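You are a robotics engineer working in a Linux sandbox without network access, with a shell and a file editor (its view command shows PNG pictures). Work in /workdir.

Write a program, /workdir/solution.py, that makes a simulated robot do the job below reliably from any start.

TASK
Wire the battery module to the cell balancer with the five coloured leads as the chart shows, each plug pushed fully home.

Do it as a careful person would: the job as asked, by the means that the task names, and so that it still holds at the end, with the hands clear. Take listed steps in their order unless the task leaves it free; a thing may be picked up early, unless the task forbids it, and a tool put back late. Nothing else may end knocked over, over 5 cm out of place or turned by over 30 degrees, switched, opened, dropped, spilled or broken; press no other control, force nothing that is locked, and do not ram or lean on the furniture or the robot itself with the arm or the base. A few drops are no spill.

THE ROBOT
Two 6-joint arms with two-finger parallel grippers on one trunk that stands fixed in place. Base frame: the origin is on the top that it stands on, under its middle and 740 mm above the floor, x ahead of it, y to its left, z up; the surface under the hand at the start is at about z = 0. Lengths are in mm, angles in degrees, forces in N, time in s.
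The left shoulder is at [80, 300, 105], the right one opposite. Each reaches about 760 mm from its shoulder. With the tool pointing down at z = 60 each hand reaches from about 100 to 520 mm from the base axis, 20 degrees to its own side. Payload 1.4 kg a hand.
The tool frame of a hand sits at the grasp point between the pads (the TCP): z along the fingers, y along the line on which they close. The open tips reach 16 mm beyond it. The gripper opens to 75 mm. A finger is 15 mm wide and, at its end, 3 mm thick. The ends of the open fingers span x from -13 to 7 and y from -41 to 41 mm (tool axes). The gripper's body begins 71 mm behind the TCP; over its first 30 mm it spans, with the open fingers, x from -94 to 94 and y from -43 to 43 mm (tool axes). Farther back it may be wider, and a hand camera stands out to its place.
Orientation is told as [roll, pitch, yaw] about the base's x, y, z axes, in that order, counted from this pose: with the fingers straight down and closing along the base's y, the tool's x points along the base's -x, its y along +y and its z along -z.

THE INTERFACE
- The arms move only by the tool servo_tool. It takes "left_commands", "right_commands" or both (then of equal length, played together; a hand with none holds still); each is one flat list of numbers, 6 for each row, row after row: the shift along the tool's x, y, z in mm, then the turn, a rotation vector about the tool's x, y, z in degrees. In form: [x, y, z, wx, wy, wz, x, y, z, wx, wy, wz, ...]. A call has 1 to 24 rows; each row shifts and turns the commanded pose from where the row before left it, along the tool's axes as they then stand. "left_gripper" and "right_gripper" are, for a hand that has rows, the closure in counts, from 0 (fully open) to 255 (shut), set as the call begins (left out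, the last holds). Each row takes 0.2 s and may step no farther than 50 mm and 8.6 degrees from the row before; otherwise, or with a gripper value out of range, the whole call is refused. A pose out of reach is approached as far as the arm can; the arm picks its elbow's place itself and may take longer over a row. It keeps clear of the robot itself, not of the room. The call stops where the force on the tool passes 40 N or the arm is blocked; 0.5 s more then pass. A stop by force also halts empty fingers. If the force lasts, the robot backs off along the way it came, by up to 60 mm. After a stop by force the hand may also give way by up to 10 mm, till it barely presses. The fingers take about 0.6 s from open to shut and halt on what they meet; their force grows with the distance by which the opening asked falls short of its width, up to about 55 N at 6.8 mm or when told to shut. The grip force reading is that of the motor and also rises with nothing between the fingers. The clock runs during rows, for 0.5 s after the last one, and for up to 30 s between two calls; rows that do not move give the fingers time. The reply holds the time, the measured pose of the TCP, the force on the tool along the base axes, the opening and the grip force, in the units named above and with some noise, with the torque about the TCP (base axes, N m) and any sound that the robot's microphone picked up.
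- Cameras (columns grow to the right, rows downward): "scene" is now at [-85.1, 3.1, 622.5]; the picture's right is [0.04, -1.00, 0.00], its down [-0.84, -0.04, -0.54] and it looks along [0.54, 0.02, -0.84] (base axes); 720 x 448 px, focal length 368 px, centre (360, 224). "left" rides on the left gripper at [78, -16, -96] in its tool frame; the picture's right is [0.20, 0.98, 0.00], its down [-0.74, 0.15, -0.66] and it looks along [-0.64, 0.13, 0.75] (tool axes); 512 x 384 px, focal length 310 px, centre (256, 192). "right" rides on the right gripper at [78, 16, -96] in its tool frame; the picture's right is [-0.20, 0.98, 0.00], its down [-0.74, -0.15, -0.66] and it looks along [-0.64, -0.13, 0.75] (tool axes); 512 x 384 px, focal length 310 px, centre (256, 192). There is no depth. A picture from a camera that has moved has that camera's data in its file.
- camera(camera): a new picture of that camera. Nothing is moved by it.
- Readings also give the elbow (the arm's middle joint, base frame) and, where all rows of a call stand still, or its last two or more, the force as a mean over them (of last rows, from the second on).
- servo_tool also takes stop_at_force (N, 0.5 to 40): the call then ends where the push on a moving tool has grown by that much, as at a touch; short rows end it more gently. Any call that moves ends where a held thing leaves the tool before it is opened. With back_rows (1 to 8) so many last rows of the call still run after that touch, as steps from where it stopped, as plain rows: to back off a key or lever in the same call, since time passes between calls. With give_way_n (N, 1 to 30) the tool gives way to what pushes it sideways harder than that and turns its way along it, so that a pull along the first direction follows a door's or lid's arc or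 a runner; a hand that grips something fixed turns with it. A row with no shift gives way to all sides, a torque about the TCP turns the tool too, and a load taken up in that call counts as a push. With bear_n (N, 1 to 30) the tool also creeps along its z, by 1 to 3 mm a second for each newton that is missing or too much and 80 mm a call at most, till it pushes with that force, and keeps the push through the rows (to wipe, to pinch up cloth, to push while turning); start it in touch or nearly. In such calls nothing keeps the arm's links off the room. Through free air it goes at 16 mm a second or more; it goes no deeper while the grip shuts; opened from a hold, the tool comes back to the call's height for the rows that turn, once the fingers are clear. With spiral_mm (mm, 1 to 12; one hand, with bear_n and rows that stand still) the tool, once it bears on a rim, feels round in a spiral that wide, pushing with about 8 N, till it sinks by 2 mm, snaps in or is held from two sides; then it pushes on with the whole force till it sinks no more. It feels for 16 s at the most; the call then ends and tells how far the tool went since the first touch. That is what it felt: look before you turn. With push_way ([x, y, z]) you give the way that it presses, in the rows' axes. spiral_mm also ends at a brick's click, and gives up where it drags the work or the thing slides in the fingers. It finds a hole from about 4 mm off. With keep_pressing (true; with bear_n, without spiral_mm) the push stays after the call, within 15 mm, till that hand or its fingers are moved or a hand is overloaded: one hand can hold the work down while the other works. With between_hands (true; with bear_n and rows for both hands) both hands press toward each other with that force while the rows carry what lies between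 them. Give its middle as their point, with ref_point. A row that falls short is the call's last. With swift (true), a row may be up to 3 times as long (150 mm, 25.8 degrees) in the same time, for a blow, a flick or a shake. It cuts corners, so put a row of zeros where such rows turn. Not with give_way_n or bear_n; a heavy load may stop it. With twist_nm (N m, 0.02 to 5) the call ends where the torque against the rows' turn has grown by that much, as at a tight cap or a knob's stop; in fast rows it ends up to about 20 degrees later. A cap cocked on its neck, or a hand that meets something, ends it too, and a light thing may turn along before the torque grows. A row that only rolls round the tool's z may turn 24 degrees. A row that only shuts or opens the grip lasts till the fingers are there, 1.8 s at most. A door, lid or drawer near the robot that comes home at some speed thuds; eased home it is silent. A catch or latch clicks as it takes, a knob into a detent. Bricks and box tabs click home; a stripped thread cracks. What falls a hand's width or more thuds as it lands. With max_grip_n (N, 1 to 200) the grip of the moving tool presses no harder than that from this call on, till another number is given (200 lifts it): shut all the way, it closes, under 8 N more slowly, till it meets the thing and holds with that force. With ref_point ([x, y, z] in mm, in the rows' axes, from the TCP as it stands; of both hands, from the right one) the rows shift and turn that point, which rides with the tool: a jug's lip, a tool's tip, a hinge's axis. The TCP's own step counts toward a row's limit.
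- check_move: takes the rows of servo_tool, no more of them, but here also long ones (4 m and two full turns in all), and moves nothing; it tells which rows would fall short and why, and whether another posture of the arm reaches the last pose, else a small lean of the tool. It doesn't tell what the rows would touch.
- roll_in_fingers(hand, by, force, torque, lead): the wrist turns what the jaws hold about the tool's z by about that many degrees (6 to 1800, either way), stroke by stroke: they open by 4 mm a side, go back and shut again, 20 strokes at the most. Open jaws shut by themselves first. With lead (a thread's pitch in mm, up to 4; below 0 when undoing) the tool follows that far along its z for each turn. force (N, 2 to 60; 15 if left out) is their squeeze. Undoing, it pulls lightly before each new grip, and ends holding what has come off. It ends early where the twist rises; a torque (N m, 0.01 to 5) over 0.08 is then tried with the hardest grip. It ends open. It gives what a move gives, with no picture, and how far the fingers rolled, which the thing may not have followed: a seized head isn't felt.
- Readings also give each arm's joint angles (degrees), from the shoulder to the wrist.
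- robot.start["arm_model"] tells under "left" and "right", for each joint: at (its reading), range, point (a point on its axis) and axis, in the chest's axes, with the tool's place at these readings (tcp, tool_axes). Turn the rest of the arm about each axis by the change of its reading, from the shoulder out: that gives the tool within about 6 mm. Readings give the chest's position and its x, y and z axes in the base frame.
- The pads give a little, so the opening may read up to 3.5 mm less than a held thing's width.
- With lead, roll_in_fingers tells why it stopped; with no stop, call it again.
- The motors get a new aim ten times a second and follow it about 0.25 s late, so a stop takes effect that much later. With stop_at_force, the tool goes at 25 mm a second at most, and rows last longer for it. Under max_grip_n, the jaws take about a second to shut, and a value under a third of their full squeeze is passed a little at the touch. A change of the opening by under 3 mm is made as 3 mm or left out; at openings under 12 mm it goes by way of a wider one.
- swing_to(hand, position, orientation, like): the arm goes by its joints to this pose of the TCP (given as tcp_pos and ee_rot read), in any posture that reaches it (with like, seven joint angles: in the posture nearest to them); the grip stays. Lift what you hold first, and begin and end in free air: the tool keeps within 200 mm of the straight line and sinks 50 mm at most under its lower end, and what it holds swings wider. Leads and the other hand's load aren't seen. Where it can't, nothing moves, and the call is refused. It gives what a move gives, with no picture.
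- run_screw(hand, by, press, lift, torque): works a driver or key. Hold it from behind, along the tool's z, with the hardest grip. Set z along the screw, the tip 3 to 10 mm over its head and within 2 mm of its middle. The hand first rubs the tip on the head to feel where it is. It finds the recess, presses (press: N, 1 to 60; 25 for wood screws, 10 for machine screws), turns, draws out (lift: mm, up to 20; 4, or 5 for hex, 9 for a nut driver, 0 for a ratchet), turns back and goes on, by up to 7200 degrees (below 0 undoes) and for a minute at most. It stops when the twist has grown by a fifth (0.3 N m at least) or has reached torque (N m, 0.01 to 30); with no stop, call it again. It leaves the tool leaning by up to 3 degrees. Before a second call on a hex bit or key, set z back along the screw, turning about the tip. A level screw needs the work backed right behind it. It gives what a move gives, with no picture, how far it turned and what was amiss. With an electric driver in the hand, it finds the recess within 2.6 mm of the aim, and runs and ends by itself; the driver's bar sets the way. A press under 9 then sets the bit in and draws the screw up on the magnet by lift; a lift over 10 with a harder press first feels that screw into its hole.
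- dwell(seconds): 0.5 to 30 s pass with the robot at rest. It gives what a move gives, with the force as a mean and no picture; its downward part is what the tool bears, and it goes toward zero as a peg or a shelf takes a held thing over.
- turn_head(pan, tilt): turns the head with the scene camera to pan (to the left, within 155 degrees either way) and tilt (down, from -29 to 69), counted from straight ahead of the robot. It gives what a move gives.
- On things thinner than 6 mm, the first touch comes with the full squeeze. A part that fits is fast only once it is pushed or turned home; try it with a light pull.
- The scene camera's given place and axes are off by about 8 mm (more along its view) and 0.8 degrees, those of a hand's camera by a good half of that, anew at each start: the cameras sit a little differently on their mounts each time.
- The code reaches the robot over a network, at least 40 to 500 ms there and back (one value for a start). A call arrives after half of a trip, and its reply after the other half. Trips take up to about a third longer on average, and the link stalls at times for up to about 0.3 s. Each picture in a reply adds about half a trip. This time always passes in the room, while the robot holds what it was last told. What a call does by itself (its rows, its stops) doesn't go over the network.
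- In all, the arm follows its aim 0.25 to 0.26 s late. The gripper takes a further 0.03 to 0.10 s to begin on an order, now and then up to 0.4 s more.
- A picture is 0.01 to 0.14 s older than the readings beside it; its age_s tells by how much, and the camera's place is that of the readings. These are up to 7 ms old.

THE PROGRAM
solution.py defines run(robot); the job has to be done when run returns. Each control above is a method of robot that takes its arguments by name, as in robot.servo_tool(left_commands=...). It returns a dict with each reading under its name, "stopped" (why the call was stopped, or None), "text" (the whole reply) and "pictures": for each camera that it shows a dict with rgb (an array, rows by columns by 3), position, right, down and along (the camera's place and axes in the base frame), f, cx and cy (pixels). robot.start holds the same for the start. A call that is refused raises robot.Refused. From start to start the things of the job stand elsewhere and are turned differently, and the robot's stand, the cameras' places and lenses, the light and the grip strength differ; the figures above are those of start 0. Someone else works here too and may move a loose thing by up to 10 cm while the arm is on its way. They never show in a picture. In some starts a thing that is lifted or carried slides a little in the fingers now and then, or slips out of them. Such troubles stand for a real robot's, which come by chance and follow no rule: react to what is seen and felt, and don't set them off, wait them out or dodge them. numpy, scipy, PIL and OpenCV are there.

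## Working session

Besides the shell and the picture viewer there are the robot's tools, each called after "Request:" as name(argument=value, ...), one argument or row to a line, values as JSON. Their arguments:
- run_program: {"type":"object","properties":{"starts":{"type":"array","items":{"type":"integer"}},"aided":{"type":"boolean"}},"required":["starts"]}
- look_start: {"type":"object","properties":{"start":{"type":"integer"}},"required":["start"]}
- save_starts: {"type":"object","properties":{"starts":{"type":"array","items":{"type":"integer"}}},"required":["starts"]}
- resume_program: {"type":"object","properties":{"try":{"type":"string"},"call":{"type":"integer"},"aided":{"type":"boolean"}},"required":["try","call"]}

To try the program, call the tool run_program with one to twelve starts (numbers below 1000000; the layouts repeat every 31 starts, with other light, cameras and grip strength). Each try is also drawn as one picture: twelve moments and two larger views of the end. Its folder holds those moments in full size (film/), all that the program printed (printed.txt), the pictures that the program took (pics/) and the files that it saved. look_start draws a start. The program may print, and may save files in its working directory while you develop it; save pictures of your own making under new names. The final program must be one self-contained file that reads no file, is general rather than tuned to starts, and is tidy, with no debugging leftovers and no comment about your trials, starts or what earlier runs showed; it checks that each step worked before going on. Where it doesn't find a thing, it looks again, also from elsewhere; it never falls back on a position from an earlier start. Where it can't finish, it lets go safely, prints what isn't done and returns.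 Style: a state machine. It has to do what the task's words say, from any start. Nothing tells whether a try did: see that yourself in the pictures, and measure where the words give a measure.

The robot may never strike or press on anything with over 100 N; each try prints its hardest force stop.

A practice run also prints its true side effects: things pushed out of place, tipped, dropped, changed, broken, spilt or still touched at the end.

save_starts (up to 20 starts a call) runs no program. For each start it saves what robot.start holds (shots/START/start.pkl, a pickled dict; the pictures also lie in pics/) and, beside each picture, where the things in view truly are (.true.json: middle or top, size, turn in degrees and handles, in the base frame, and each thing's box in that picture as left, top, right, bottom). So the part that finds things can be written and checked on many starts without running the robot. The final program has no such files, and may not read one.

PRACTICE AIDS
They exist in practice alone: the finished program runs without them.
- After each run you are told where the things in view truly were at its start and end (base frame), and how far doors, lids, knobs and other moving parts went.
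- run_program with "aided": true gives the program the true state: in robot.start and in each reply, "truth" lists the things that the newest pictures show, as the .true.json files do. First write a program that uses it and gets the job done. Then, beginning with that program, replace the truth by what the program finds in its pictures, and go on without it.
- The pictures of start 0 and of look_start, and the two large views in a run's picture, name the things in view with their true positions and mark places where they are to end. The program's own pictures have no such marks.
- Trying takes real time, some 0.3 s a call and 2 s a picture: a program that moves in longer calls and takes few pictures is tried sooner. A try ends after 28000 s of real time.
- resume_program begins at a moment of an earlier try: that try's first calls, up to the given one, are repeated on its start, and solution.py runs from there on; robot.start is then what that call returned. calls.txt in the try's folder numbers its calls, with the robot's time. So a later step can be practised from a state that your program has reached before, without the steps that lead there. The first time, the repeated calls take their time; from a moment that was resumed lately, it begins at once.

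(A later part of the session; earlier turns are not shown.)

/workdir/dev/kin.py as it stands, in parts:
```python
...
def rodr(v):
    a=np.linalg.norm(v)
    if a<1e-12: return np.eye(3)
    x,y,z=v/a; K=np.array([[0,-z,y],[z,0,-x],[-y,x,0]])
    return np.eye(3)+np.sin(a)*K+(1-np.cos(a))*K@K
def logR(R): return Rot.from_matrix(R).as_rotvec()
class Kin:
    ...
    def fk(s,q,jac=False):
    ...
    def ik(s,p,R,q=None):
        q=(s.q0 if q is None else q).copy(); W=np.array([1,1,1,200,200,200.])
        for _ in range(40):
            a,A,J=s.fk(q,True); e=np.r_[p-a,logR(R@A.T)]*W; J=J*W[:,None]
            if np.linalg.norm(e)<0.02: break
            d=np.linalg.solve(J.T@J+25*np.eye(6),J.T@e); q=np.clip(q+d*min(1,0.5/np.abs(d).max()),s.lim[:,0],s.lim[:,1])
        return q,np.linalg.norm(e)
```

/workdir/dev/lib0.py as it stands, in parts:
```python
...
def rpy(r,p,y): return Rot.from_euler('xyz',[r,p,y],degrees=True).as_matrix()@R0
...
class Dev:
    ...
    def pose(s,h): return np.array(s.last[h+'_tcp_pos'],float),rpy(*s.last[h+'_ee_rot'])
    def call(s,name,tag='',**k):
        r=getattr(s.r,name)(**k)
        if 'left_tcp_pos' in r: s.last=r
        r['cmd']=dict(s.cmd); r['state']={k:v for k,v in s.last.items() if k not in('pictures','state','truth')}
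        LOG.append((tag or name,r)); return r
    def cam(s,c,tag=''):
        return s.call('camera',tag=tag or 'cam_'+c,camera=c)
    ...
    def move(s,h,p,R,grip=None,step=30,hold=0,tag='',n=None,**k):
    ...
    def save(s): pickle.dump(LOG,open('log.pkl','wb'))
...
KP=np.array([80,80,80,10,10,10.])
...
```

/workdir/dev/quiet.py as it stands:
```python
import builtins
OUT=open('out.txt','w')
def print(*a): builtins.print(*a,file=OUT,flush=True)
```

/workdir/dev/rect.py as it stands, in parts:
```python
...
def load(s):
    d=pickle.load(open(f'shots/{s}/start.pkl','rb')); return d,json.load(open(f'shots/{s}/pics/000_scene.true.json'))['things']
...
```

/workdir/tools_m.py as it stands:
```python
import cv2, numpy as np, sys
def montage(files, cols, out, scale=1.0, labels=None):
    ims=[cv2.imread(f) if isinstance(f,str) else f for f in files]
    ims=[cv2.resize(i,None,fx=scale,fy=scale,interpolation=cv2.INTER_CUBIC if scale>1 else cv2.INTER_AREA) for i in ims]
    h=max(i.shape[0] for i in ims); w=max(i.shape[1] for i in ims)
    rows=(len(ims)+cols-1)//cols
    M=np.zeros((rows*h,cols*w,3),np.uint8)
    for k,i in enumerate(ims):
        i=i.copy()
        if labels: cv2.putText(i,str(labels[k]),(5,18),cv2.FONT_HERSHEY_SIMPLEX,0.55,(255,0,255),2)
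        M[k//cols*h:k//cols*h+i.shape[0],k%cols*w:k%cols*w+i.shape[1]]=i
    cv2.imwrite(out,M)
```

View /workdir/tmp/a.png

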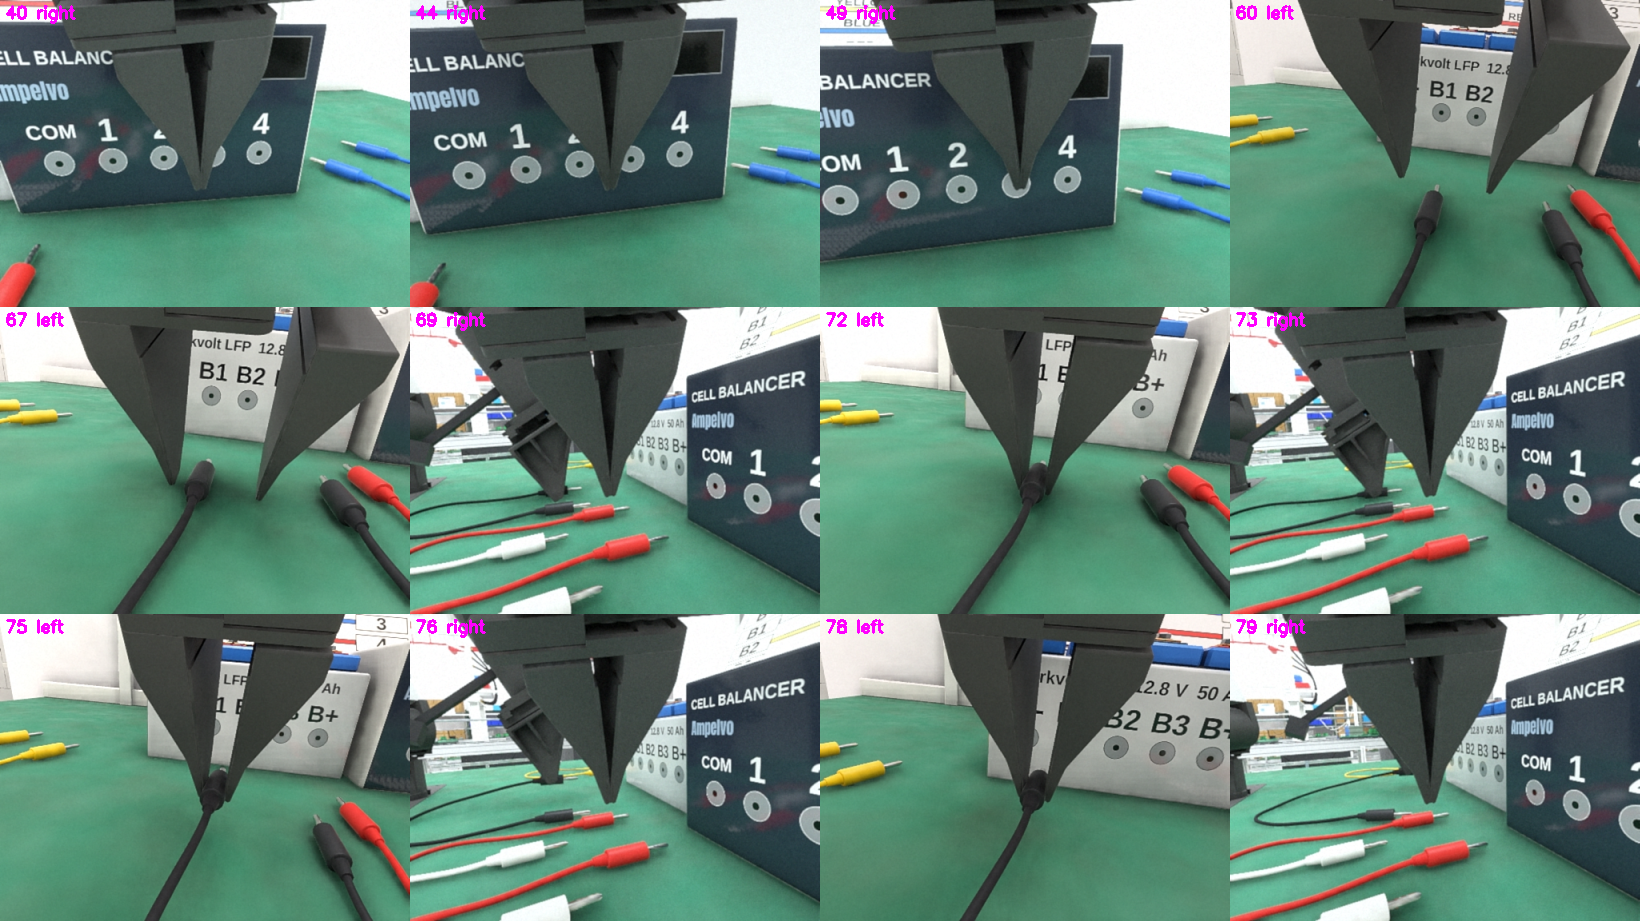

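```bash
cd /workdir && grep -v "left over" runs/005_start0/out.txt | cut -c1-220 | sed -n 18,75p; cat runs/005_start0/printed.txt | wc
```

```text
settle r t 22.6 at [322.  -89.4  60.5] [ -0.  -30.   -0.1] err [-2.  -2.8 -7.7] [-0.9  1.2  0. ] dq [-0.2  0.9  0.6 -0.  -0.3 -0.2] F [0.3, -0.1, -1.4] w 0.0 36.9  
settle r t 23.7 at [321.6 -89.2  60. ] [  0.  -30.1   0. ] err [ 1.   0.9 -2.7] [-0.4  0.5  0. ] dq [-0.1  0.9 -0.5  0.2 -0.2  0. ] F [1.6, 1.9, 0.4] w 0.0 36.2  
settle r t 24.8 at [320.9 -89.4  58.8] [ -0.1 -29.9   0.1] err [1.4 1.6 4.2] [ 0.6 -0.2  0. ] dq [-0.1 -0.4 -0.6  0.3 -0.3  0.1] F [0.3, 0.1, 2.1] w 0.0 35.8  
settle r t 25.9 at [320.5 -88.7  59.2] [ -0.1 -30.    0.2] err [-1.2 -0.6 -1.5] [-0.3  0.5  0.1] dq [-0.   0.3 -0.1  0.4 -0.1  0.1] F [0.9, -1.4, -0.6] w 0.0 36.5  
settle r t 27.0 at [321.1 -89.4  59.3] [ -0.1 -30.    0.1] err [-1.1 -1.6 -1.9] [-0.4  0.7  0. ] dq [-0.1  0.3 -0.   0.5 -0.2 -0.1] F [0.2, 0.1, -0.2] w 0.0 35.8  
settle r t 28.1 at [320.6 -89.2  58.8] [ -0.2 -30.    0.2] err [-0.3  1.   0.2] [-0.2  0.3  0.1] dq [ 0.1  0.3 -0.5  0.6 -0.1  0.1] F [1.6, 1.4, 0.2] w 0.0 36.4  
settle r t 29.2 at [320.4 -88.5  58.8] [ -0.1 -30.    0.2] err [-1.3 -1.7 -2.1] [-0.6  0.5 -0. ] dq [ 0.   0.3 -0.1  0.6  0.2  0. ] F [0.6, 0.2, -0.2] w 0.0 36.3  
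settle r t 30.2 at [321.1 -91.7  60.1] [ -0.5 -29.9   0.3] err [-2.4 -0.4 -8.8] [-1.   0.7 -0.1] dq [ 0.5  1.1  0.6 -0.3  0.4  0.4] F [-0.2, 0.3, -2.7] w 0.0 35.7  
settle r t 31.3 at [323.5 -92.7  63.5] [  0.2 -30.3  -0.3] err [-4.6 -3.7 -8.5] [-1.5  1.1 -0.3] dq [0.3 0.7 0.8 0.5 0.6 0.5] F [-0.3, 0.6, -2.2] w 0.0 36.2  
settle r t 32.4 at [322.8 -91.   63.7] [  0.4 -30.1  -0.2] err [-0.9 -1.2  0.4] [-0.  -0.5 -0.2] dq [ 0.3 -0.6  0.6 -0.2  0.5  0.3] F [-2.3, -3.2, -1.1] w 0.0 36.2  
settle r t 33.5 at [323.3 -93.7  60.1] [ -0.4 -29.9  -0.1] err [-0.7  1.7  3.1] [ 0.4 -0.   0.2] dq [ 0.2 -0.4 -0.4  0.5 -0.1  0.2] F [0.6, 1.2, 2.6] w 0.0 36.1  
settle r t 34.6 at [323.3 -91.9  62.2] [  0.1 -30.1  -0.1] err [-2.5 -3.  -7.3] [-1.2  0.7 -0.1] dq [ 0.2  0.6  0.7 -0.   0.5  0.1] F [1.0, 1.9, -1.6] w 0.0 36.1  
settle r t 35.7 at [331.1 -91.   60.7] [ -0.1 -29.9   0.5] err [-7.4 -4.1 -1.1] [-0.7  0.4  0. ] dq [ 0.5 -1.1  1.2  0.7  0.4  0.4] F [-6.7, -3.5, 1.0] w 0.0 36.0  
settle r t 36.8 at [330.5 -92.2  61.1] [ -0.8 -29.2   0.8] err [-12.4  -5.8  -0.1] [-1.3  1.3  0.7] dq [ 0.7 -1.3  1.   2.2  0.1  0.1] F [-8.2, -4.0, 1.6] w 0.0 36.1  
settle r t 37.9 at [330.7 -91.7  60.7] [ -0.6 -29.3   0.5] err [-11.4  -1.8   8.1] [-0.8  1.1  1.2] dq [ 1.  -1.7 -0.4  3.3 -0.2 -0.1] F [-7.8, -3.8, 3.9] w 0.0 36.9  
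settle r t 39.0 at [331.  -91.8  60.6] [ -0.6 -29.4   0.5] err [-14.7  -4.2   8.8] [-1.5  1.5  1.1] dq [ 1.2 -2.  -0.5  4.5  0.   0. ] F [-10.3, -4.8, 8.8] w 0.0 35.5  
settle r t 40.1 at [331.4 -92.2  60.4] [ -0.6 -29.4   0.5] err [-21.6  -8.9   4.9] [-2.5  2.7  1.3] dq [ 1.3 -2.3  0.3  5.6 -0.   0.1] F [-13.8, -6.1, 6.8] w 0.0 35.8  
appr r t 41.4 at [330.6 -92.9  61.3] [ -1.  -28.4   1.1] err [-33.4 -14.4   2.3] [-3.9  4.6  1.4] dq [ 1.8 -2.9  0.9  8.2  0.   0.5] F [-17.3, -8.0, 6.4] w 0.0 36.0  
appr r t 42.5 at [331.  -94.2  61.5] [ -1.7 -27.8   1.8] err [-47.  -16.9   3.1] [-5.1  7.   2.5] dq [ 2.5 -3.7  0.8 11.6 -0.6  0.3] F [-22.7, -8.3, 11.3] w 0.0 35.8  
appr r t 43.6 at [331.5 -95.1  60.9] [ -1.5 -27.4   2.1] err [-63.6 -19.9   2.7] [-6.4  9.7  4. ] dq [ 3.3 -4.9  1.2 15.3 -1.4  0. ] F [-29.5, -9.3, 15.4] w 0.0 36.6  
appr r t 44.6 at [ 318.4 -101.5   60.2] [ -2.6 -23.8   3.2] err [-97.3 -28.5   1.3] [-8.7 15.9  6.4] dq [ 4.4 -7.1  2.  22.8 -3.8 -0.3] F [0.7, 1.5, 1.9] w 0.0 0.2 stopped in row 2 (right hand): the force on the tool pas
push r t 47.2 at [333.9 -95.7  57.3] [  0.6 -32.    0.2] err [-45.5 -11.8 -15.4] [-5.4  9.4  5. ] dq [ 2.1 -1.2  0.6 10.5 -3.2 -1.6] F [-19.1, -2.7, 11.2] w 0.0 0.0  
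   F [3, 0, 0] off [15.5  5.8 -2.9] [ 0.5 -2.   0.5] est [-9.4 -5.7  3.7] [ 1.12 -1.82  0.05] read [-19.1, -2.7, 11.2] [0.42, -1.71, 0.37]
push r t 48.7 at [335.6 -95.5  57.3] [  0.7 -32.9  -0.2] err [-58.2 -13.3 -25.8] [-6.6 12.1  6.1] dq [ 2.5 -1.3  1.6 12.6 -4.5 -1.5] F [-23.6, -4.5, 10.1] w 0.0 0.0  
   F [6, 0, 0] off [17.2  6.  -2.9] [ 0.6 -2.9  0.2] est [-3.6 -3.7  5.9] [ 0.59 -0.77 -0.11] read [-23.6, -4.5, 10.1] [0.47, -2.04, 0.38]
push r t 50.2 at [336.7 -96.2  57.5] [  0.6 -33.3  -0.3] err [-75.5 -15.3 -40.8] [-8.3 16.5  7.9] dq [ 3.1 -1.3  2.4 16.2 -6.5 -1.5] F [-26.8, -4.1, 7.9] w 0.0 0.0  
   F [10, 0, 0] off [18.3  5.3 -2.7] [ 0.5 -3.3  0. ] est [ 1.2 -2.5  6.6] [ 0.33 -0.43 -0.21] read [-26.8, -4.1, 7.9] [0.47, -2.13, 0.43]
push r t 52.2 at [339.  -97.4  58. ] [  0.2 -34.2  -0.2] err [-94.7 -16.5 -61.1] [-10.7  21.6  10.4] dq [ 3.8 -1.4  3.6 20.3 -8.7 -1.8] F [-33.3, -4.9, 8.0] w 0.0 0.1  
   F [15, 0, 0] off [20.6  4.1 -2.2] [ 0.2 -4.2 -0.1] est [ 7.7 -0.6  8. ] [-0.05  0.27 -0.43] read [-33.3, -4.9, 8.0] [0.62, -2.69, 0.6]
push r t 53.6 at [ 323.5 -104.    52.9] [ -2.2 -30.5   2.7] err [-129.7  -21.2  -88.6] [-14.9  31.1  14.8] dq [  4.9  -1.4   4.5  29.2 -12.9  -2.5] F [0.6, 1.1, 0.5] w 0.0 0.1 stopped in row 4 (right hand): the force on 
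   F [20, 0, 0] off [ 5.1 -2.5 -7.3] [-1.9 -0.5  1.6] est [15.1 -1.2  5.2] [ 0.35 -0.23 -0.39] read [0.6, 1.1, 0.5] [0.0, 0.16, 0.03]
push r t 57.4 at [ 334.4 -106.5   61.2] [ -1.5 -34.    0.7] err [-136.1  -20.  -103.9] [-16.3  33.5  16. ] dq [  5.1  -2.5   5.7  32.  -13.7  -2.3] F [1.7, 1.9, 0.8] w 0.0 0.2 stopped in row 16 (right hand): the force on
   F [25, 0, 0] off [16. -5.  1.] [-1.2 -4.  -0.1] est [24.5  7.1  6.4] [-1.39  1.61 -1.08] read [1.7, 1.9, 0.8] [-0.01, 0.17, -0.01]
push r t 61.2 at [ 331.7 -115.4   63.6] [ -2.7 -33.9   1.1] err [-153.8  -23.4 -126.1] [-19.4  39.4  18.8] dq [  5.2  -3.7   7.2  38.  -16.3  -2.9] F [-1.7, 0.8, 0.8] w 0.0 0.0 stopped in row 16 (right hand): the force o
   F [30, 0, 0] off [ 13.3 -13.9   3.4] [-2.3 -3.9 -0.3] est [35.2 15.8  6.4] [-3.    2.99 -1.91] read [-1.7, 0.8, 0.8] [0.03, 0.07, 0.0]
push r t 64.3 at [ 331.7 -118.    63. ] [ -3.7 -33.8   1.5] err [-102.   -37.1  -56.1] [-13.8  22.3   9.3] dq [ 3.1 -3.9  4.7 23.7 -6.8 -3.1] F [0.4, 2.9, 0.7] w 0.0 0.0 stopped in row 11 (right hand): the force on the t
   F [15, 0, 0] off [ 13.3 -16.5   2.8] [-3.1 -3.8 -0.5] est [18.9 15.2  6. ] [-2.63  2.75 -1.76] read [0.4, 2.9, 0.7] [-0.03, 0.16, 0.0]
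push r t 66.2 at [ 344.5 -106.6   67.7] [  0.4 -36.1  -2.9] err [-20.  -20.4   4.7] [-4.5  1.7  0.3] dq [ 0.7 -3.4  1.2  6.2  2.2 -0.9] F [-20.7, -11.0, 9.1] w 0.0 0.3  
   F [0, 0, 0] off [26.1 -5.1  7.5] [ 0.2 -6.1 -2.7] est [-2.9  8.9  5.3] [-1.56  1.5  -0.87] read [-20.7, -11.0, 9.1] [0.76, -1.57, 0.18]
 r t 67.7 at [ 301.5 -111.5  104.6] [  2.8 -35.2  -3. ] err [21.5  8.5  4.6] [ 2.2 -5.3 -1.5] dq [-0.5  0.2  0.5 -6.   2.4  0.1] F [4.8, 3.3, 1.1] w 0.0 0.0  
 l t 69.6 at [255.1 150.  103.6] [ -1.  -29.   -0.1] err [-4.9  0.   3.6] [-0.9  1.  -0.6] dq [-0.1 -1.  -0.4  1.4 -1.4 -0.2] F [-0.8, 0.5, 1.2] w 42.9 0.2  
 l t 70.9 at [265.3 145.1  49.2] [ -2.6 -30.8  -2. ] err [-3.2 -0.4  4.2] [-0.2  0.2  0. ] dq [ 0.3 -0.9 -0.4  1.5 -0.1  0.6] F [0.0, -3.0, 2.5] w 42.9 0.1  
settle l t 72.0 at [263.8 148.1  41.6] [ -1.8 -30.1  -2.4] err [-4.6 -1.4  2.2] [-0.6  0.6 -0.1] dq [ 0.4 -0.9 -0.   1.1 -0.6  0.7] F [-0.9, -0.2, -0.1] w 42.9 0.0  
settle l t 73.0 at [268.2 146.2  43.6] [ -2.1 -30.8  -2.6] err [-8.3  2.3 -3.7] [ 0.2  1.4 -0.4] dq [ 0.4 -0.7  0.9  1.2 -0.7  0.4] F [-2.0, 1.2, -1.4] w 42.9 0.1  
settle l t 74.2 at [267.  144.7  47. ] [ -2.5 -30.8  -2.1] err [-4.4  1.  -5.2] [ 0.2  1.4 -0.4] dq [-0.1  0.2  0.6  0.2 -0.9 -0. ] F [0.9, -0.5, -2.9] w 42.9 0.1  
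settle l t 75.2 at [269.2 144.7  46.6] [ -2.7 -31.3  -1.9] err [-3.7 -2.5  3.3] [-1.   0.4 -0.4] dq [ 0.4 -1.  -0.2  1.  -0.9  0.4] F [0.0, -1.6, 1.9] w 42.9 0.0  
settle l t 76.3 at [267.7 145.3  44.3] [ -2.5 -30.8  -2. ] err [-0.6 -2.   3.8] [-0.9 -0.3 -0.1] dq [ 0.2 -1.1  0.   0.3 -0.4  0.3] F [-2.0, 1.1, 0.5] w 42.9 0.1  
down l t 77.7 at [268.2 144.8  30.9] [ -2.3 -30.8  -2.2] err [-3.7 -2.3  3.6] [-0.9  0.7 -0.2] dq [ 0.4 -0.9 -0.4  1.4 -1.   0.7] F [-0.3, 0.6, 2.8] w 42.9 0.0  
down l t 78.8 at [267.4 144.8  21.9] [ -2.3 -30.7  -2.1] err [-3.5 -1.3  3.8] [-0.1  0.5 -0.2] dq [ 0.6 -0.7 -0.6  1.8 -0.2  0.5] F [-0.2, 1.2, 0.9] w 42.9 0.1  
down l t 79.9 at [268.8 144.4  20.3] [ -2.6 -30.9  -1.9] err [-3.1 -2.5  6. ] [-0.4  0.6  0. ] dq [ 0.6 -0.8 -1.1  2.4 -0.4  0.9] F [-1.7, -0.9, 5.8] w 42.9 0.1  
down l t 81.0 at [268.8 144.5  20.1] [ -2.4 -31.4  -2.5] err [-3.  -4.  10.8] [-0.9  0.6 -0.3] dq [ 0.5 -1.6 -1.7  3.3 -0.9  0.7] F [-2.7, 0.7, 11.1] w 42.9 0.1  
down l t 82.1 at [268.5 144.1  19.3] [ -2.9 -31.4  -2.2] err [-0.4 -2.3 18.5] [-0.2 -0.6 -0.7] dq [ 0.6 -3.  -2.5  4.8  0.2 -0.2] F [-4.5, 4.1, 19.5] w 42.6 0.1  
down l t 83.1 at [268.1 145.3  16.7] [ -2.5 -31.2  -2.4] err [-2.1 -6.1 25.5] [-1.4 -0.1 -1. ] dq [ 0.8 -4.3 -3.3  6.5 -0.9  0.2] F [-9.7, 3.6, 29.0] w 42.6 0.0  
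 r t 86.9 at [278.1 -33.   74.9] [ -6.1 -42.8  82.4] err [18.1  7.   4.9] [ 2.1 -4.9 -1.6] dq [-0.1 -0.2  1.  -5.8  2.6  0.1] F [-4.4, -1.6, 0.0] w 0.0 0.1  
settle l t 88.5 at [267.3 144.6  20.7] [ -2.8 -31.4  -2.4] err [-5.6  0.2 -1.9] [ 0.1  0.9 -0.5] dq [ 0.5 -0.4  0.4  0.8 -0.4  0.3] F [-1.2, 0.3, -1.8] w 42.9 0.1  
 l t 90.5 at [267.4 144.4  21. ] [ -2.9 -31.4  -2.3] err [-5.5  0.  -1.6] [ 0.   0.9 -0.4] dq [ 0.5 -0.4  0.4  0.8 -0.4  0.3] F [0.4, -0.3, -0.3] w 10.6 54.9  
 l t 92.0 at [265.1 145.8  46.4] [ -2.  -30.2  -2.9] err [-3.4  0.3 -3.6] [ 0.3  0.8 -0.5] dq [ 0.3  0.1  0.5  0.2 -0.3 -0.1] F [0.8, -0.4, -3.7] w 10.6 55.3  
 l t 93.8 at [321.6 181.   46. ] [ -2.1 -29.7  -2.6] err [-8.4  1.  -2. ] [ 0.2  1.3 -0.3] dq [ 0.4 -0.8  0.7  1.4 -0.2  0.3] F [-3.8, 0.7, -0.6] w 10.6 55.0  
      0       0       0
```

```bash
cd /workdir && cat > dev/e4.py <<'EOF'
BAND=np.radians([.35,.7,.7,.55,.5,.4]); MID={'left':np.radians([0,.1,0,-.8,.3,-.1]),'right':np.radians([0,0,0,-.2,0,0])}
class D3(Dev2):
    def go(s,h,p,R,n=3,tol=.6,tag='go',F=None,**k):
        K=s.K[h]; p=np.array(p,float)
        for i in range(n):
            a,A=s.pose(h)
            if np.linalg.norm(a-p)<tol and np.degrees(np.linalg.norm(logR(A@R.T)))<.7 and F is None: break
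            q=s.q(h); qd=K.ik(p,R,q)[0]; e=qd-q
            qc=qd+MID[h]+BAND*np.clip(e/np.radians(.1),-1,1)
            if F is not None: qc=qc+K.fk(qd,True)[2][:3].T@np.array(F)/1000/KP
            s.move(h,*K.fk(qc),tag=tag,hold=1,**k)
            a,A=s.pose(h); print('      left over',(a-p).round(1),np.degrees(logR(A@R.T)).round(1))
    def plug(s,col,near):
        T=[t for t in s.last['truth'] if t['name']==col+' banana plug']
        return min(T,key=lambda t:np.linalg.norm(np.array(t['centre'])[:2]-near[:2]))
    def mod(s): return [t for t in s.last['truth'] if t['name']=='tapped module'][0]
def run(robot):
    d=D3(robot)
    try:
        R=rpy(0,-30,0)
        d.move('left',[300,295,150],R)
        d.move('right',[300,-295,150],R,grip=255)
        d.move('right',[240,-150,130],rpy(0,-40,60))
        for col,near,sock,mode,off in (('black',[279,155],0,'spiral',(0,0)),('red',[305,55],4,'ff',(0,0)),('white',[240,18],1,'spiral',(2.5,1.5))):
            t=d.plug(col,np.array(near)); hd=t['yaw']+90; u=np.array([np.cos(np.radians(hd)),np.sin(np.radians(hd)),0])
            print('=====',col,t)
            Rg=rpy(-2.3,-45,hd+2.8); g=np.array(t['centre'])-14.5*u+[-1,-12,0]
            g[2]=80; d.move('left',g,Rg,grip=130)
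            g[2]=35; d.go('left',g,Rg,n=1); g[2]=19.5; d.go('left',g,Rg,n=2); d.cam('left')
            d.move('left',*d.cmd['left'],grip=255,hold=4)
            print(d.plug(col,g))
            g[2]=60; d.go('left',g,Rg,n=1); d.cam('left')
            m=d.mod(); a=np.radians(m['yaw']+90); Rz=rodr(np.array([0,0,a])); S=np.array([*m['centre'][:2],0])+Rz@[-67.5,(2-sock)*34+off[0],38.6+off[1]]; n=Rz[:,0]
            for gap in (20,6,3,3):
                p,A=d.pose('left'); t=d.plug(col,p+[14,12,0]); print('plug',t)
                A2=rodr(np.array([0,0,a-np.radians(t['yaw']+90)]))@A
                c=np.array(t['centre'])+np.array([0,0,0]); rel=A.T@(c-p) if gap<20 else A.T@(c-p)
                d.go('left',S-(27.5+gap)*n-A2@rel,A2,n=1 if gap>3 else 2,tag='aim')
            p,A=d.pose('left'); t=d.plug(col,p+[14,12,0]); print('plug',t,'want',S-27.5*n); d.cam('left')
            if mode=='spiral':
                r=d.call('servo_tool',left_commands=[0.]*6*24,bear_n=22,spiral_mm=4,push_way=[float(x) for x in A.T@n]); print(r['text'][:1500].split('truth')[0])
                print(d.plug(col,p+[30,12,0]),d.mod()); d.cmd['left']=d.pose('left')
            else:
                for dist,F in ((3,0),(6,2),(9,4),(12,8),(15,12),(18,16),(21,20),(22,25)):
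                    d.go('left',p+n*dist,A,n=1,F=n*F,tag='push',step=12); print('   >>',dist,F,d.plug(col,p+[30,12,0]),d.mod()['centre'],d.last['text'].split('\n')[0])
            d.cam('left'); d.cam('right')
            p,A=d.pose('left')
            if mode=='ff': d.go('left',p-n*1,A,n=1,F=n*0,step=12)
            d.move('left',*d.cmd['left'],grip=170,hold=3); print(d.plug(col,p+[14,12,0]))
            d.move('left',p-n*25+[0,0,45],A); print(d.plug(col,p+[14,12,0])); d.cam('left'); d.cam('right')
            d.move('left',p-n*80+[0,0,70],A)
    finally:
        d.save()
EOF
cat dev/quiet.py dev/kin.py dev/lib0.py dev/e4.py > solution.py
```

```text
(no output)
```

Request:
run_program(
  starts=[0],
  aided=true,
)

```text
start 0: the program crashed; ended at 78 s after 49 calls; force stops 0; side effects: none; picture: runs/006_start0/film.png
truly, at the start (base frame, mm): black balance lead middle [173.0, 129.0, 2.0]; black banana plug middle [279.0, 155.0, 6.0], turned -95.0 degrees; black banana plug middle [274.0, 86.0, 6.0], turned -95.0 degrees; white balance lead middle [139.0, -25.0, 4.0]; white banana plug middle [240.0, 18.0, 6.0], turned -85.0 degrees; white banana plug middle [246.0, -51.0, 6.0], turned -85.0 degrees; yellow balance lead middle [299.0, 389.0, 2.0]; yellow banana plug middle [407.0, 372.0, 6.0], turned -117.0 degrees; yellow banana plug middle [375.0, 310.0, 6.0], turned -117.0 degrees; blue balance lead middle [330.0, -330.0, 2.0]; blue banana plug middle [399.0, -245.0, 6.0], turned -57.0 degrees; blue banana plug middle [437.0, -303.0, 6.0], turned -57.0 degrees; red balance lead middle [201.0, 20.0, 2.0]; red banana plug middle [305.0, 55.0, 6.0], turned -90.0 degrees; red banana plug middle [305.0, -15.0, 6.0], turned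 -90.0 degrees; tapped module middle [463.0, 122.0, 57.0], turned -93.0 degrees
truly, at the end (base frame, mm): black balance lead middle [234.0, 189.0, 2.0]; black banana plug middle [365.0, 189.0, 6.0], turned -105.0 degrees; black banana plug middle [277.0, 82.0, 6.0], turned -129.0 degrees; white balance lead middle [139.0, -25.0, 4.0]; white banana plug middle [240.0, 18.0, 6.0], turned -85.0 degrees; white banana plug middle [246.0, -51.0, 6.0], turned -85.0 degrees; yellow balance lead middle [299.0, 389.0, 2.0]; yellow banana plug middle [407.0, 372.0, 6.0], turned -117.0 degrees; yellow banana plug middle [375.0, 310.0, 6.0], turned -117.0 degrees; blue balance lead middle [330.0, -330.0, 2.0]; red balance lead middle [201.0, 20.0, 2.0]; red banana plug middle [305.0, 55.0, 6.0], turned -90.0 degrees; red banana plug middle [305.0, -15.0, 6.0], turned -90.0 degrees; wiring chart middle [679.0, 56.0, 183.0], turned -89.0 degrees; tapped module middle [463.0, 122.0, 57.0], turned -93.0 degrees
Traceback (most recent call last):
  File "solution.py", line 147, in run
    d.go('left',p+n*dist,A,n=1,F=n*F,tag='push',step=12); print('   >>',dist,F,d.plug(col,p+[30,12,0]),d.mod()['centre'],d.last['text'].split('\n')[0])
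                                                                                                       ~~~~~^^
  File "solution.py", line 118, in mod
    def mod(s): return [t for t in s.last['truth'] if t['name']=='tapped module'][0]
                       ~~~~~~~~~~~~~~~~~~~~~~~~~~~~~~~~~~~~~~~~~~~~~~~~~~~~~~~~~~^^^
IndexError: list index out of range
```

```bash
cd /workdir && cut -c1-260 runs/006_start0/out.txt | head -120
```

```text
 l t 1.8 at [298.7 295.4 150.8] [ -0.6 -29.4   0.2] err [-1.3  0.4  0.8] [-0.5  0.6 -0.1] dq [-0.7  0.1 -0.4  0.8 -0.9 -0.4] F [2.0, 0.2, 2.7] w 74.9 0.2  
 r t 3.7 at [ 298.9 -295.   149.3] [  0.1 -28.8   0. ] err [-1.1  0.  -0.7] [0.1 1.2 0. ] dq [-0.2  0.8 -0.7  1.1 -0.2 -0.2] F [3.0, -1.8, 2.9] w 0.0 35.9  
 r t 6.7 at [ 240.6 -151.9  131.5] [  0.1 -39.7  59.4] err [ 0.6 -1.9  1.5] [-0.2  0.2 -0.5] dq [-0.3  0.  -0.6  0.8  0.2  0.1] F [-1.5, -3.7, 0.0] w 0.0 36.1  
===== black {'name': 'black banana plug', 'centre': [279.0, 155.0, 6.0], 'size': [12.0, 12.0, 55.0], 'yaw': -95.0, 'tilt': 90, 'foot_top_z': [0.0, 12.0]}
 l t 8.6 at [262.2 145.3  84.1] [ -2.8 -44.8  -1.9] err [-1.4  1.   4.1] [-0.3  0.2 -0.1] dq [-0.1 -0.9 -0.6  1.4 -0.4  0.1] F [-0.3, 1.1, 4.1] w 37.0 0.0  
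go l t 9.9 at [263.6 142.8  35. ] [ -2.8 -45.3  -2. ] err [-0.5 -2.   4.1] [-1.   0.1 -0.2] dq [-0.1 -0.9 -0.5  0.8 -0.8  0.4] F [0.2, -0.3, 1.3] w 37.0 0.2  
      left over [ 0.  -1.5  0. ] [-0.4 -0.3 -0.2]
go l t 11.0 at [262.7 145.8  20.9] [ -2.2 -45.2  -2.4] err [-1.8 -0.6  6. ] [-0.4 -0.2 -0.3] dq [ 0.4 -1.7 -0.4  1.8 -0.   0.1] F [-7.8, 3.8, 11.0] w 36.6 0.0  
      left over [-0.9  1.5  1.4] [ 0.1 -0.2 -0.1]
go l t 12.1 at [265.  142.8  21.6] [ -2.8 -45.4  -1.9] err [-3.3  5.  -1. ] [ 0.9  0.3 -0.2] dq [ 0.1 -1.1  0.6  1.2  0.2 -0.3] F [-1.4, 1.9, 0.4] w 37.0 0.0  
      left over [ 1.4 -1.5  2.1] [-0.4 -0.4 -0.1]
 l t 14.4 at [264.8 140.9  21. ] [ -3.4 -45.2  -1.4] err [-3.5  3.1 -1.6] [ 0.5  0.5 -0.2] dq [ 0.1 -0.7  0.5  0.9 -0.1 -0. ] F [-0.3, 2.3, 0.7] w 10.6 54.9  
{'name': 'black banana plug', 'centre': [278.0, 145.0, 6.0], 'size': [12.0, 12.0, 55.0], 'yaw': -96.0, 'tilt': 90, 'foot_top_z': [-1.0, 13.0]}
go l t 15.7 at [267.4 144.4  62.4] [ -2.9 -46.   -1.3] err [-1.3  0.7 -5.4] [-0.   0.5  0.1] dq [ 0.   0.3  0.9 -0.6 -0.3  0.3] F [-1.0, 0.4, -3.6] w 10.6 54.9  
      left over [3.8 0.1 2.4] [-0.5 -1.   0.5]
plug {'name': 'black banana plug', 'centre': [280.0, 148.0, 47.0], 'size': [12.0, 12.0, 55.0], 'yaw': -96.0, 'tilt': 91, 'foot_top_z': [40.0, 55.0]}
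aim l t 17.7 at [341.2 193.8  54.8] [ -2.7 -46.4   1.9] err [-5.4  4.2 -2.8] [0.5 0.7 0.5] dq [-0.  -0.9  0.7  1.1  0.4  0.2] F [-3.7, 0.1, 0.0] w 10.6 54.6  
      left over [1.9 2.1 0.8] [ 0.2 -0.4  0.3]
plug {'name': 'black banana plug', 'centre': [353.0, 196.0, 40.0], 'size': [12.0, 12.0, 55.0], 'yaw': -93.0, 'tilt': 91, 'foot_top_z': [33.0, 48.0]}
aim l t 18.8 at [355.7 194.4  53.1] [ -2.3 -46.6   1.8] err [-5.6  3.2 -3.7] [0.6 0.9 0.3] dq [ 0.2 -0.6  0.6  1.2  0.5  0.3] F [-2.6, 0.5, 0.1] w 10.6 54.8  
      left over [ 1.8  1.4 -0.3] [ 0.3 -0.2  0.2]
plug {'name': 'black banana plug', 'centre': [367.0, 196.0, 39.0], 'size': [12.0, 12.0, 55.0], 'yaw': -92.0, 'tilt': 91, 'foot_top_z': [31.0, 46.0]}
aim l t 19.9 at [359.5 194.8  53.3] [ -2.  -47.    0.8] err [-3.7  2.1 -0.7] [0.4 0.4 0.4] dq [ 0.3 -0.7  0.4  0.9  0.7  0.4] F [-2.1, 1.0, 0.1] w 10.6 55.2  
      left over [2.1 1.2 0.6] [ 0.2 -0.4  0.2]
aim l t 20.9 at [357.5 192.4  53.2] [ -2.1 -46.8   0.7] err [ 1.3  1.2 -0.9] [0.7 0.2 0.3] dq [ 0.1  0.6 -0.3  0.2  0.7 -0.2] F [1.7, 0.3, -1.0] w 10.6 55.0  
      left over [ 0.1 -1.2  0.5] [ 0.1 -0.2  0. ]
plug {'name': 'black banana plug', 'centre': [370.0, 196.0, 38.0], 'size': [12.0, 12.0, 55.0], 'yaw': -93.0, 'tilt': 91, 'foot_top_z': [31.0, 46.0]}
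aim l t 22.0 at [357.6 191.9  55. ] [ -2.1 -47.3   1. ] err [ 0.4  0.8 -2.5] [ 0.1  0.5 -0.1] dq [-0.3  0.5  0.  -0.1 -0.4 -0.1] F [1.8, 0.0, -1.9] w 10.6 54.9  
      left over [1.4 0.5 1.2] [ 0.  -0.5  0.3]
aim l t 23.1 at [357.3 192.   53.4] [ -2.1 -47.    0.8] err [-0.5  1.9  0.1] [-0.1 -0.3  0.5] dq [-0.1 -0.5  0.4 -0.1  0.2  0.2] F [-1.9, 0.4, -0.7] w 10.6 55.5  
      left over [ 1.1  0.6 -0.4] [ 0.  -0.2  0.1]
plug {'name': 'black banana plug', 'centre': [369.0, 194.0, 39.0], 'size': [12.0, 12.0, 55.0], 'yaw': -93.0, 'tilt': 92, 'foot_top_z': [31.0, 47.0]} want [371.68903922 194.87872421  38.6       ]
time: 41.1
left_tcp_pos: [365.1, 192.5, 48.3]
left_ee_rot: [4.9, -32.6, -4.9]
left_contact_force: [-12.1, 1.1, 4.8]
left_mean force: [-11.75, 2.76, 1.04]
left_wrist_torque: [0.14, 0.12, 0.14]
left_width: 10.6
left_finger_force: 54.9
left_joint angles: [24.9, -2.9, 0.0, 128.2, 25.1, 105.3, 17.4]
left_elbow: [66.1, 297.0, 369.2]
right_tcp_pos: [239.9, -151.2, 130.8]
right_ee_rot: [0.2, -39.6, 59.6]
right_contact_force: [0.4, 0.7, 0.6]
right_mean force: [-0.47, -0.8, 0.4]
right_wrist_torque: [0.01, 0.03, -0.01]
right_width: 0.0
right_finger_force: 36.0
right_joint angles: [30.9, -33.8, 0.0, 132.5, 45.4, 72.1, -22.8]
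right_elbow: [-49.2, -365.0, 323.9]
left joints allow a turn about the tool's z of: [140.0, -100.0]
the left tool went since the first touch: [3.0, 0.1, -0.9]
chest position: [-0.3, -0.0, 105.1]
chest axes: [[1.0, 0.0, 0.0], [0.0, 1.0, 0.0], [0.0, 0.0, 1.0]]
head pan, tilt: [2.4, 57.6]
{'name': 'black banana plug', 'centre': [371.0, 195.0, 33.0], 'size': [12.0, 12.0, 55.0], 'yaw': -96.0, 'tilt': 88, 'foot_top_z': [25.0, 42.0]} {'name': 'tapped module', 'centre': [463.0, 122.0, 57.0], 'size': [200.0, 135.0, 114.0], 'yaw': -93.0, 'tilt': 0, 'f
 l t 43.3 at [378.5 188.2  52.5] [  3.3 -35.6  -3.5] err [13.4 -4.3  4.2] [-1.5 -2.9  0.5] dq [-0.3  0.3 -0.1 -3.4 -0.1  0.3] F [-12.4, 1.0, 4.2] w 24.8 0.1  
{'name': 'black banana plug', 'centre': [365.0, 189.0, 6.0], 'size': [12.0, 12.0, 55.0], 'yaw': -105.0, 'tilt': 90, 'foot_top_z': [0.0, 12.0]}
 l t 44.4 at [382.3 180.7 106.2] [ -1.  -44.6  -0.9] err [ 42.2 -13.1  12.9] [ -5.2 -11.7   0.3] dq [ -1.2  -0.8   3.2 -15.5  -0.   -1.1] F [-0.1, 2.6, -4.1] w 24.8 0.0  
{'name': 'black banana plug', 'centre': [365.0, 189.0, 6.0], 'size': [12.0, 12.0, 55.0], 'yaw': -105.0, 'tilt': 90, 'foot_top_z': [0.0, 12.0]}
 l t 46.2 at [333.9 179.2 130.5] [ -2.8 -47.1   0.4] err [ 48.7 -17.5  12.2] [ -6.5 -14.2   0.3] dq [ -1.4  -1.9   5.2 -19.5   1.1  -2.3] F [3.9, -0.9, 2.5] w 24.8 0.1  
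===== red {'name': 'red banana plug', 'centre': [305.0, 55.0, 6.0], 'size': [12.0, 12.0, 55.0], 'yaw': -90.0, 'tilt': 90, 'foot_top_z': [0.0, 12.0]}
 l t 48.0 at [339.2  29.  105.6] [-13.  -57.5  11.5] err [ 49.7 -14.   25.6] [ -5.1 -13.2   0.3] dq [ -2.7  -0.7   3.4 -19.9   5.8  -9.1] F [-1.2, 5.2, -1.6] w 36.6 0.1  
go l t 49.4 at [351.4  21.3  61.8] [-13.8 -57.7  12.6] err [ 65.9 -23.4  34.7] [ -6.2 -14.3   0.9] dq [ -4.1   1.5  -0.2 -20.7   5.6 -10.1] F [-2.4, -0.3, 2.7] w 36.6 0.1  
      left over [ 61.9 -21.7  26.8] [ -5.4 -13.5   0.7]
go l t 50.4 at [351.4  19.4  59.8] [-15.4 -58.3  13.4] err [ 65.1 -23.7  40.4] [ -5.8 -14.3   0.5] dq [ -3.9   1.2  -1.1 -19.5   5.5 -10.7] F [-4.9, 1.4, 5.2] w 36.6 0.0  
      left over [ 61.9 -23.6  40.3] [ -6.2 -14.2   0.2]
go l t 51.5 at [351.4  19.3  59.7] [-15.4 -58.3  13.4] err [ 65.1 -23.8  40.3] [ -5.8 -14.3   0.5] dq [ -3.9   1.2  -1.  -19.6   5.5 -10.7] F [-4.3, 1.5, 5.9] w 36.6 0.1  
      left over [ 61.9 -23.7  40.2] [ -6.2 -14.2   0.2]
 l t 53.6 at [350.8  14.2  58.7] [-17.3 -57.6  13.8] err [ 64.5 -28.9  39.3] [ -7.1 -13.8  -0.5] dq [ -4.    1.3  -0.9 -20.7   3.9 -10.9] F [-3.1, 0.5, 5.0] w 0.0 36.8  
{'name': 'red banana plug', 'centre': [305.0, 55.0, 6.0], 'size': [12.0, 12.0, 55.0], 'yaw': -90.0, 'tilt': 90, 'foot_top_z': [0.0, 12.0]}
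go l t 54.9 at [347.1  20.2  90.9] [-16.5 -57.9  14.2] err [ 57.1 -16.3  23.6] [ -5.2 -13.4   0.6] dq [ -3.6   1.2   2.7 -21.8   5.3 -10. ] F [1.3, -0.2, -2.5] w 0.0 37.2  
      left over [ 57.6 -22.8  30.9] [ -6.9 -14.    0.2]
plug {'name': 'red banana plug', 'centre': [305.0, 55.0, 6.0], 'size': [12.0, 12.0, 55.0], 'yaw': -90.0, 'tilt': 90, 'foot_top_z': [0.0, 12.0]}
aim l t 56.9 at [424.6  13.6 178.1] [-40.6 -68.8  33.9] err [35.9 -8.4 53.1] [ -5.9 -13.8   1. ] dq [ -1.3  -0.9   1.3 -18.2   3.2  -7.3] F [-1.0, 0.2, 0.6] w 0.0 36.5  
      left over [39.8 -9.6 54.6] [ -5.8 -14.    1. ]
plug {'name': 'red banana plug', 'centre': [305.0, 55.0, 6.0], 'size': [12.0, 12.0, 55.0], 'yaw': -90.0, 'tilt': 90, 'foot_top_z': [0.0, 12.0]}
aim l t 58.8 at [494.2  14.8 280.5] [-84.6 -73.1  73.9] err [13.9  3.2 70.3] [ -5.7 -13.4   1.1] dq [ -0.5  -2.7   0.6 -14.4   1.4  -5.2] F [-1.2, -0.3, -0.8] w 0.0 37.3  
      left over [18.4  3.  69.8] [ -5.4 -13.6   1.2]
plug {'name': 'red banana plug', 'centre': [305.0, 55.0, 6.0], 'size': [12.0, 12.0, 55.0], 'yaw': -90.0, 'tilt': 90, 'foot_top_z': [0.0, 12.0]}
aim l t 60.6 at [539.   23.3 396.6] [-124.9  -67.1  110.5] err [-14.1  13.5  84.3] [ -5.9 -13.3   1.3] dq [  0.3  -4.9   1.  -11.7   1.3  -3.4] F [-3.4, 1.1, -2.1] w 0.0 37.3  
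      left over [-9.4 14.1 83.5] [ -5.5 -13.5   1.5]
aim l t 61.7 at [537.8  20.3 398.2] [-125.1  -66.7  110.2] err [-12.6  15.4  85.8] [ -5.5 -13.7   1.4] dq [ -0.   -4.8   0.8 -11.8   1.   -4. ] F [-2.3, 1.3, -1.1] w 0.0 37.3  
      left over [-10.6  11.1  85.1] [ -5.9 -13.7   1. ]
plug {'name': 'red banana plug', 'centre': [305.0, 55.0, 6.0], 'size': [12.0, 12.0, 55.0], 'yaw': -90.0, 'tilt': 90, 'foot_top_z': [0.0, 12.0]}
aim l t 63.6 at [552.4  40.4 523.4] [-145.   -54.3  125.7] err [-44.3  27.3  93.7] [ -6.3 -14.1   1. ] dq [  0.3  -7.5   3.4 -11.8   0.5  -2.4] F [-3.7, 1.0, -2.3] w 0.0 36.5  
      left over [-39.8  28.   92.6] [ -6.6 -14.2   1. ]
aim l t 64.7 at [551.5  36.7 522.6] [-145.1  -54.5  125.4] err [-41.6  30.1  92.9] [ -6.2 -14.    1.3] dq [ -0.1  -7.4   3.4 -11.8   0.3  -2.4] F [-2.9, 2.7, -2.8] w 0.0 37.8  
      left over [-40.7  24.3  91.8] [ -6.4 -14.1   0.6]
plug {'name': 'red banana plug', 'centre': [305.0, 55.0, 6.0], 'size': [12.0, 12.0, 55.0], 'yaw': -90.0, 'tilt': 90, 'foot_top_z': [0.0, 12.0]} want [364.57134917  59.06510748  38.6       ]
push l t 67.7 at [505.3  68.2 592.9] [-154.3  -41.7  133.1] err [-53.5  31.2  71. ] [ -5.7 -12.7   0.8] dq [  0.2  -7.    4.5 -11.9  -0.2  -2.1] F [3.8, -2.1, 3.1] w 0.0 37.2  
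      left over [-49.2  31.7  70.3] [ -6.  -12.8   0.8]
   >> 3 0 {'name': 'red banana plug', 'centre': [305.0, 55.0, 6.0], 'size': [12.0, 12.0, 55.0], 'yaw': -90.0, 'tilt': 90, 'foot_top_z': [0.0, 12.0]} [463.0, 122.0, 57.0] time: 67.7
push l t 68.9 at [508.3  72.1 591.1] [-153.6  -41.9  133.5] err [-60.7  31.7  79.7] [ -5.9 -14.    0.1] dq [  0.4  -8.2   5.3 -12.8  -0.9  -2. ] F [-1.4, 0.2, -2.0] w 0.0 37.0  
      left over [-49.2  35.7  68.5] [ -6.1 -12.4   1.7]
   >> 6 2 {'name': 'red banana plug', 'centre': [305.0, 55.0, 6.0], 'size': [12.0, 12.0, 55.0], 'yaw': -90.0, 'tilt': 90, 'foot_top_z': [0.0, 12.0]} [463.0, 122.0, 57.0] time: 68.9
push l t 70.2 at [514.6  68.7 586.7] [-153.5  -42.8  133.5] err [-61.2  32.9  85.4] [ -6.5 -14.5   0.4] dq [  0.4  -8.3   5.1 -13.2  -0.5  -2. ] F [-3.8, 2.1, -4.0] w 0.0 37.5  
      left over [-45.9  32.5  64.1] [ -5.5 -11.7   1.7]
   >> 9 4 {'name': 'red banana plug', 'centre': [305.0, 55.0, 6.0], 'size': [12.0, 12.0, 55.0], 'yaw': -90.0, 'tilt': 90, 'foot_top_z': [0.0, 12.0]} [463.0, 122.0, 57.0] time: 70.2
push l t 71.7 at [537.8  75.1 569.7] [-151.6  -45.8  134.3] err [-56.   30.2  89.5] [ -6.1 -14.6   0.1] dq [  0.   -7.7   4.  -12.4  -0.9  -1.7] F [-3.5, 1.3, -3.9] w 0.0 36.6  
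      left over [-25.7  39.   47.1] [-4.  -8.8  3.9]
   >> 12 8 {'name': 'red banana plug', 'centre': [305.0, 55.0, 6.0], 'size': [12.0, 12.0, 55.0], 'yaw': -90.0, 'tilt': 90, 'foot_top_z': [0.0, 12.0]} [463.0, 122.0, 57.0] time: 71.7
push l t 73.2 at [554.3  72.4 553. ] [-149.3  -48.6  133.9] err [-51.8  27.7  94.3] [ -6.2 -14.6   0.2] dq [ -0.   -7.4   2.8 -11.7  -0.7  -1.6] F [-4.4, 1.6, -3.8] w 0.0 36.9  
      left over [-12.2  36.5  30.4] [-2.9 -5.8  5.2]
   >> 15 12 {'name': 'red banana plug', 'centre': [305.0, 55.0, 6.0], 'size': [12.0, 12.0, 55.0], 'yaw': -90.0, 'tilt': 90, 'foot_top_z': [0.0, 12.0]} [463.0, 122.0, 57.0] time: 73.2
push l t 74.7 at [572.9  75.4 534.8] [-147.1  -51.4  133.9] err [-47.3  24.4  98. ] [ -6.2 -14.7  -0.1] dq [ -0.   -7.    1.9 -11.4  -0.7  -1.4] F [-3.3, 1.5, -1.9] w 0.0 37.0  
      left over [ 3.4 39.6 12.2] [-1.6 -2.9  6.9]
   >> 18 16 {'name': 'red banana plug', 'centre': [305.0, 55.0, 6.0], 'size': [12.0, 12.0, 55.0], 'yaw': -90.0, 'tilt': 90, 'foot_top_z': [0.0, 12.0]} [463.0, 122.0, 57.0] time: 74.7
push l t 76.2 at [590.4  80.4 516.6] [-144.4  -54.4  133.6] err [-43.   22.4 102. ] [ -6.2 -14.6  -0.1] dq [ -0.1  -6.6   0.8 -10.3  -0.5  -1.1] F [-3.6, 0.7, -2.4] w 0.0 36.7  
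      left over [17.9 44.8 -6. ] [-0.3  0.3  8.8]
   >> 21 20 {'name': 'red banana plug', 'centre': [305.0, 55.0, 6.0], 'size': [12.0, 12.0, 55.0], 'yaw': -90.0, 'tilt': 90, 'foot_top_z': [0.0, 12.0]} [463.0, 122.0, 57.0] time: 76.2
push l t 77.7 at [610.1  87.9 491. ] [-140.7  -58.   133. ] err [-35.4  20.1 104. ] [ -6.3 -14.4   0. ] dq [-0.4 -6.  -0.4 -9.5 -0.5 -0.7] F [-4.4, 1.5, -3.5] w 0.0 36.8  
      left over [ 36.6  52.4 -31.6] [ 1.2  4.1 11.3]
```

```bash
cd /workdir && cat > dev/pics.py <<'EOF'
import pickle,sys
sys.path.insert(0,'.')
from tools_m import *
L=pickle.load(open(f'runs/{sys.argv[1]}/log.pkl','rb'))
ims=[];lab=[]
for i,(t,r) in enumerate(L):
    if t.startswith('cam_'):
        for c,p in r['pictures'].items(): ims.append((p['rgb'][::-1,::-1,::-1] if c!='scene' else p['rgb'][...,::-1]).copy()); lab.append(f'{i} {c}')
a,b=(int(sys.argv[2]),int(sys.argv[3])) if len(sys.argv)>2 else (0,12)
print(len(ims)); montage(ims[a:b],4,'tmp/a.png',0.8,lab[a:b])
EOF
python3 dev/pics.py 006_start0
```

```text
10
```

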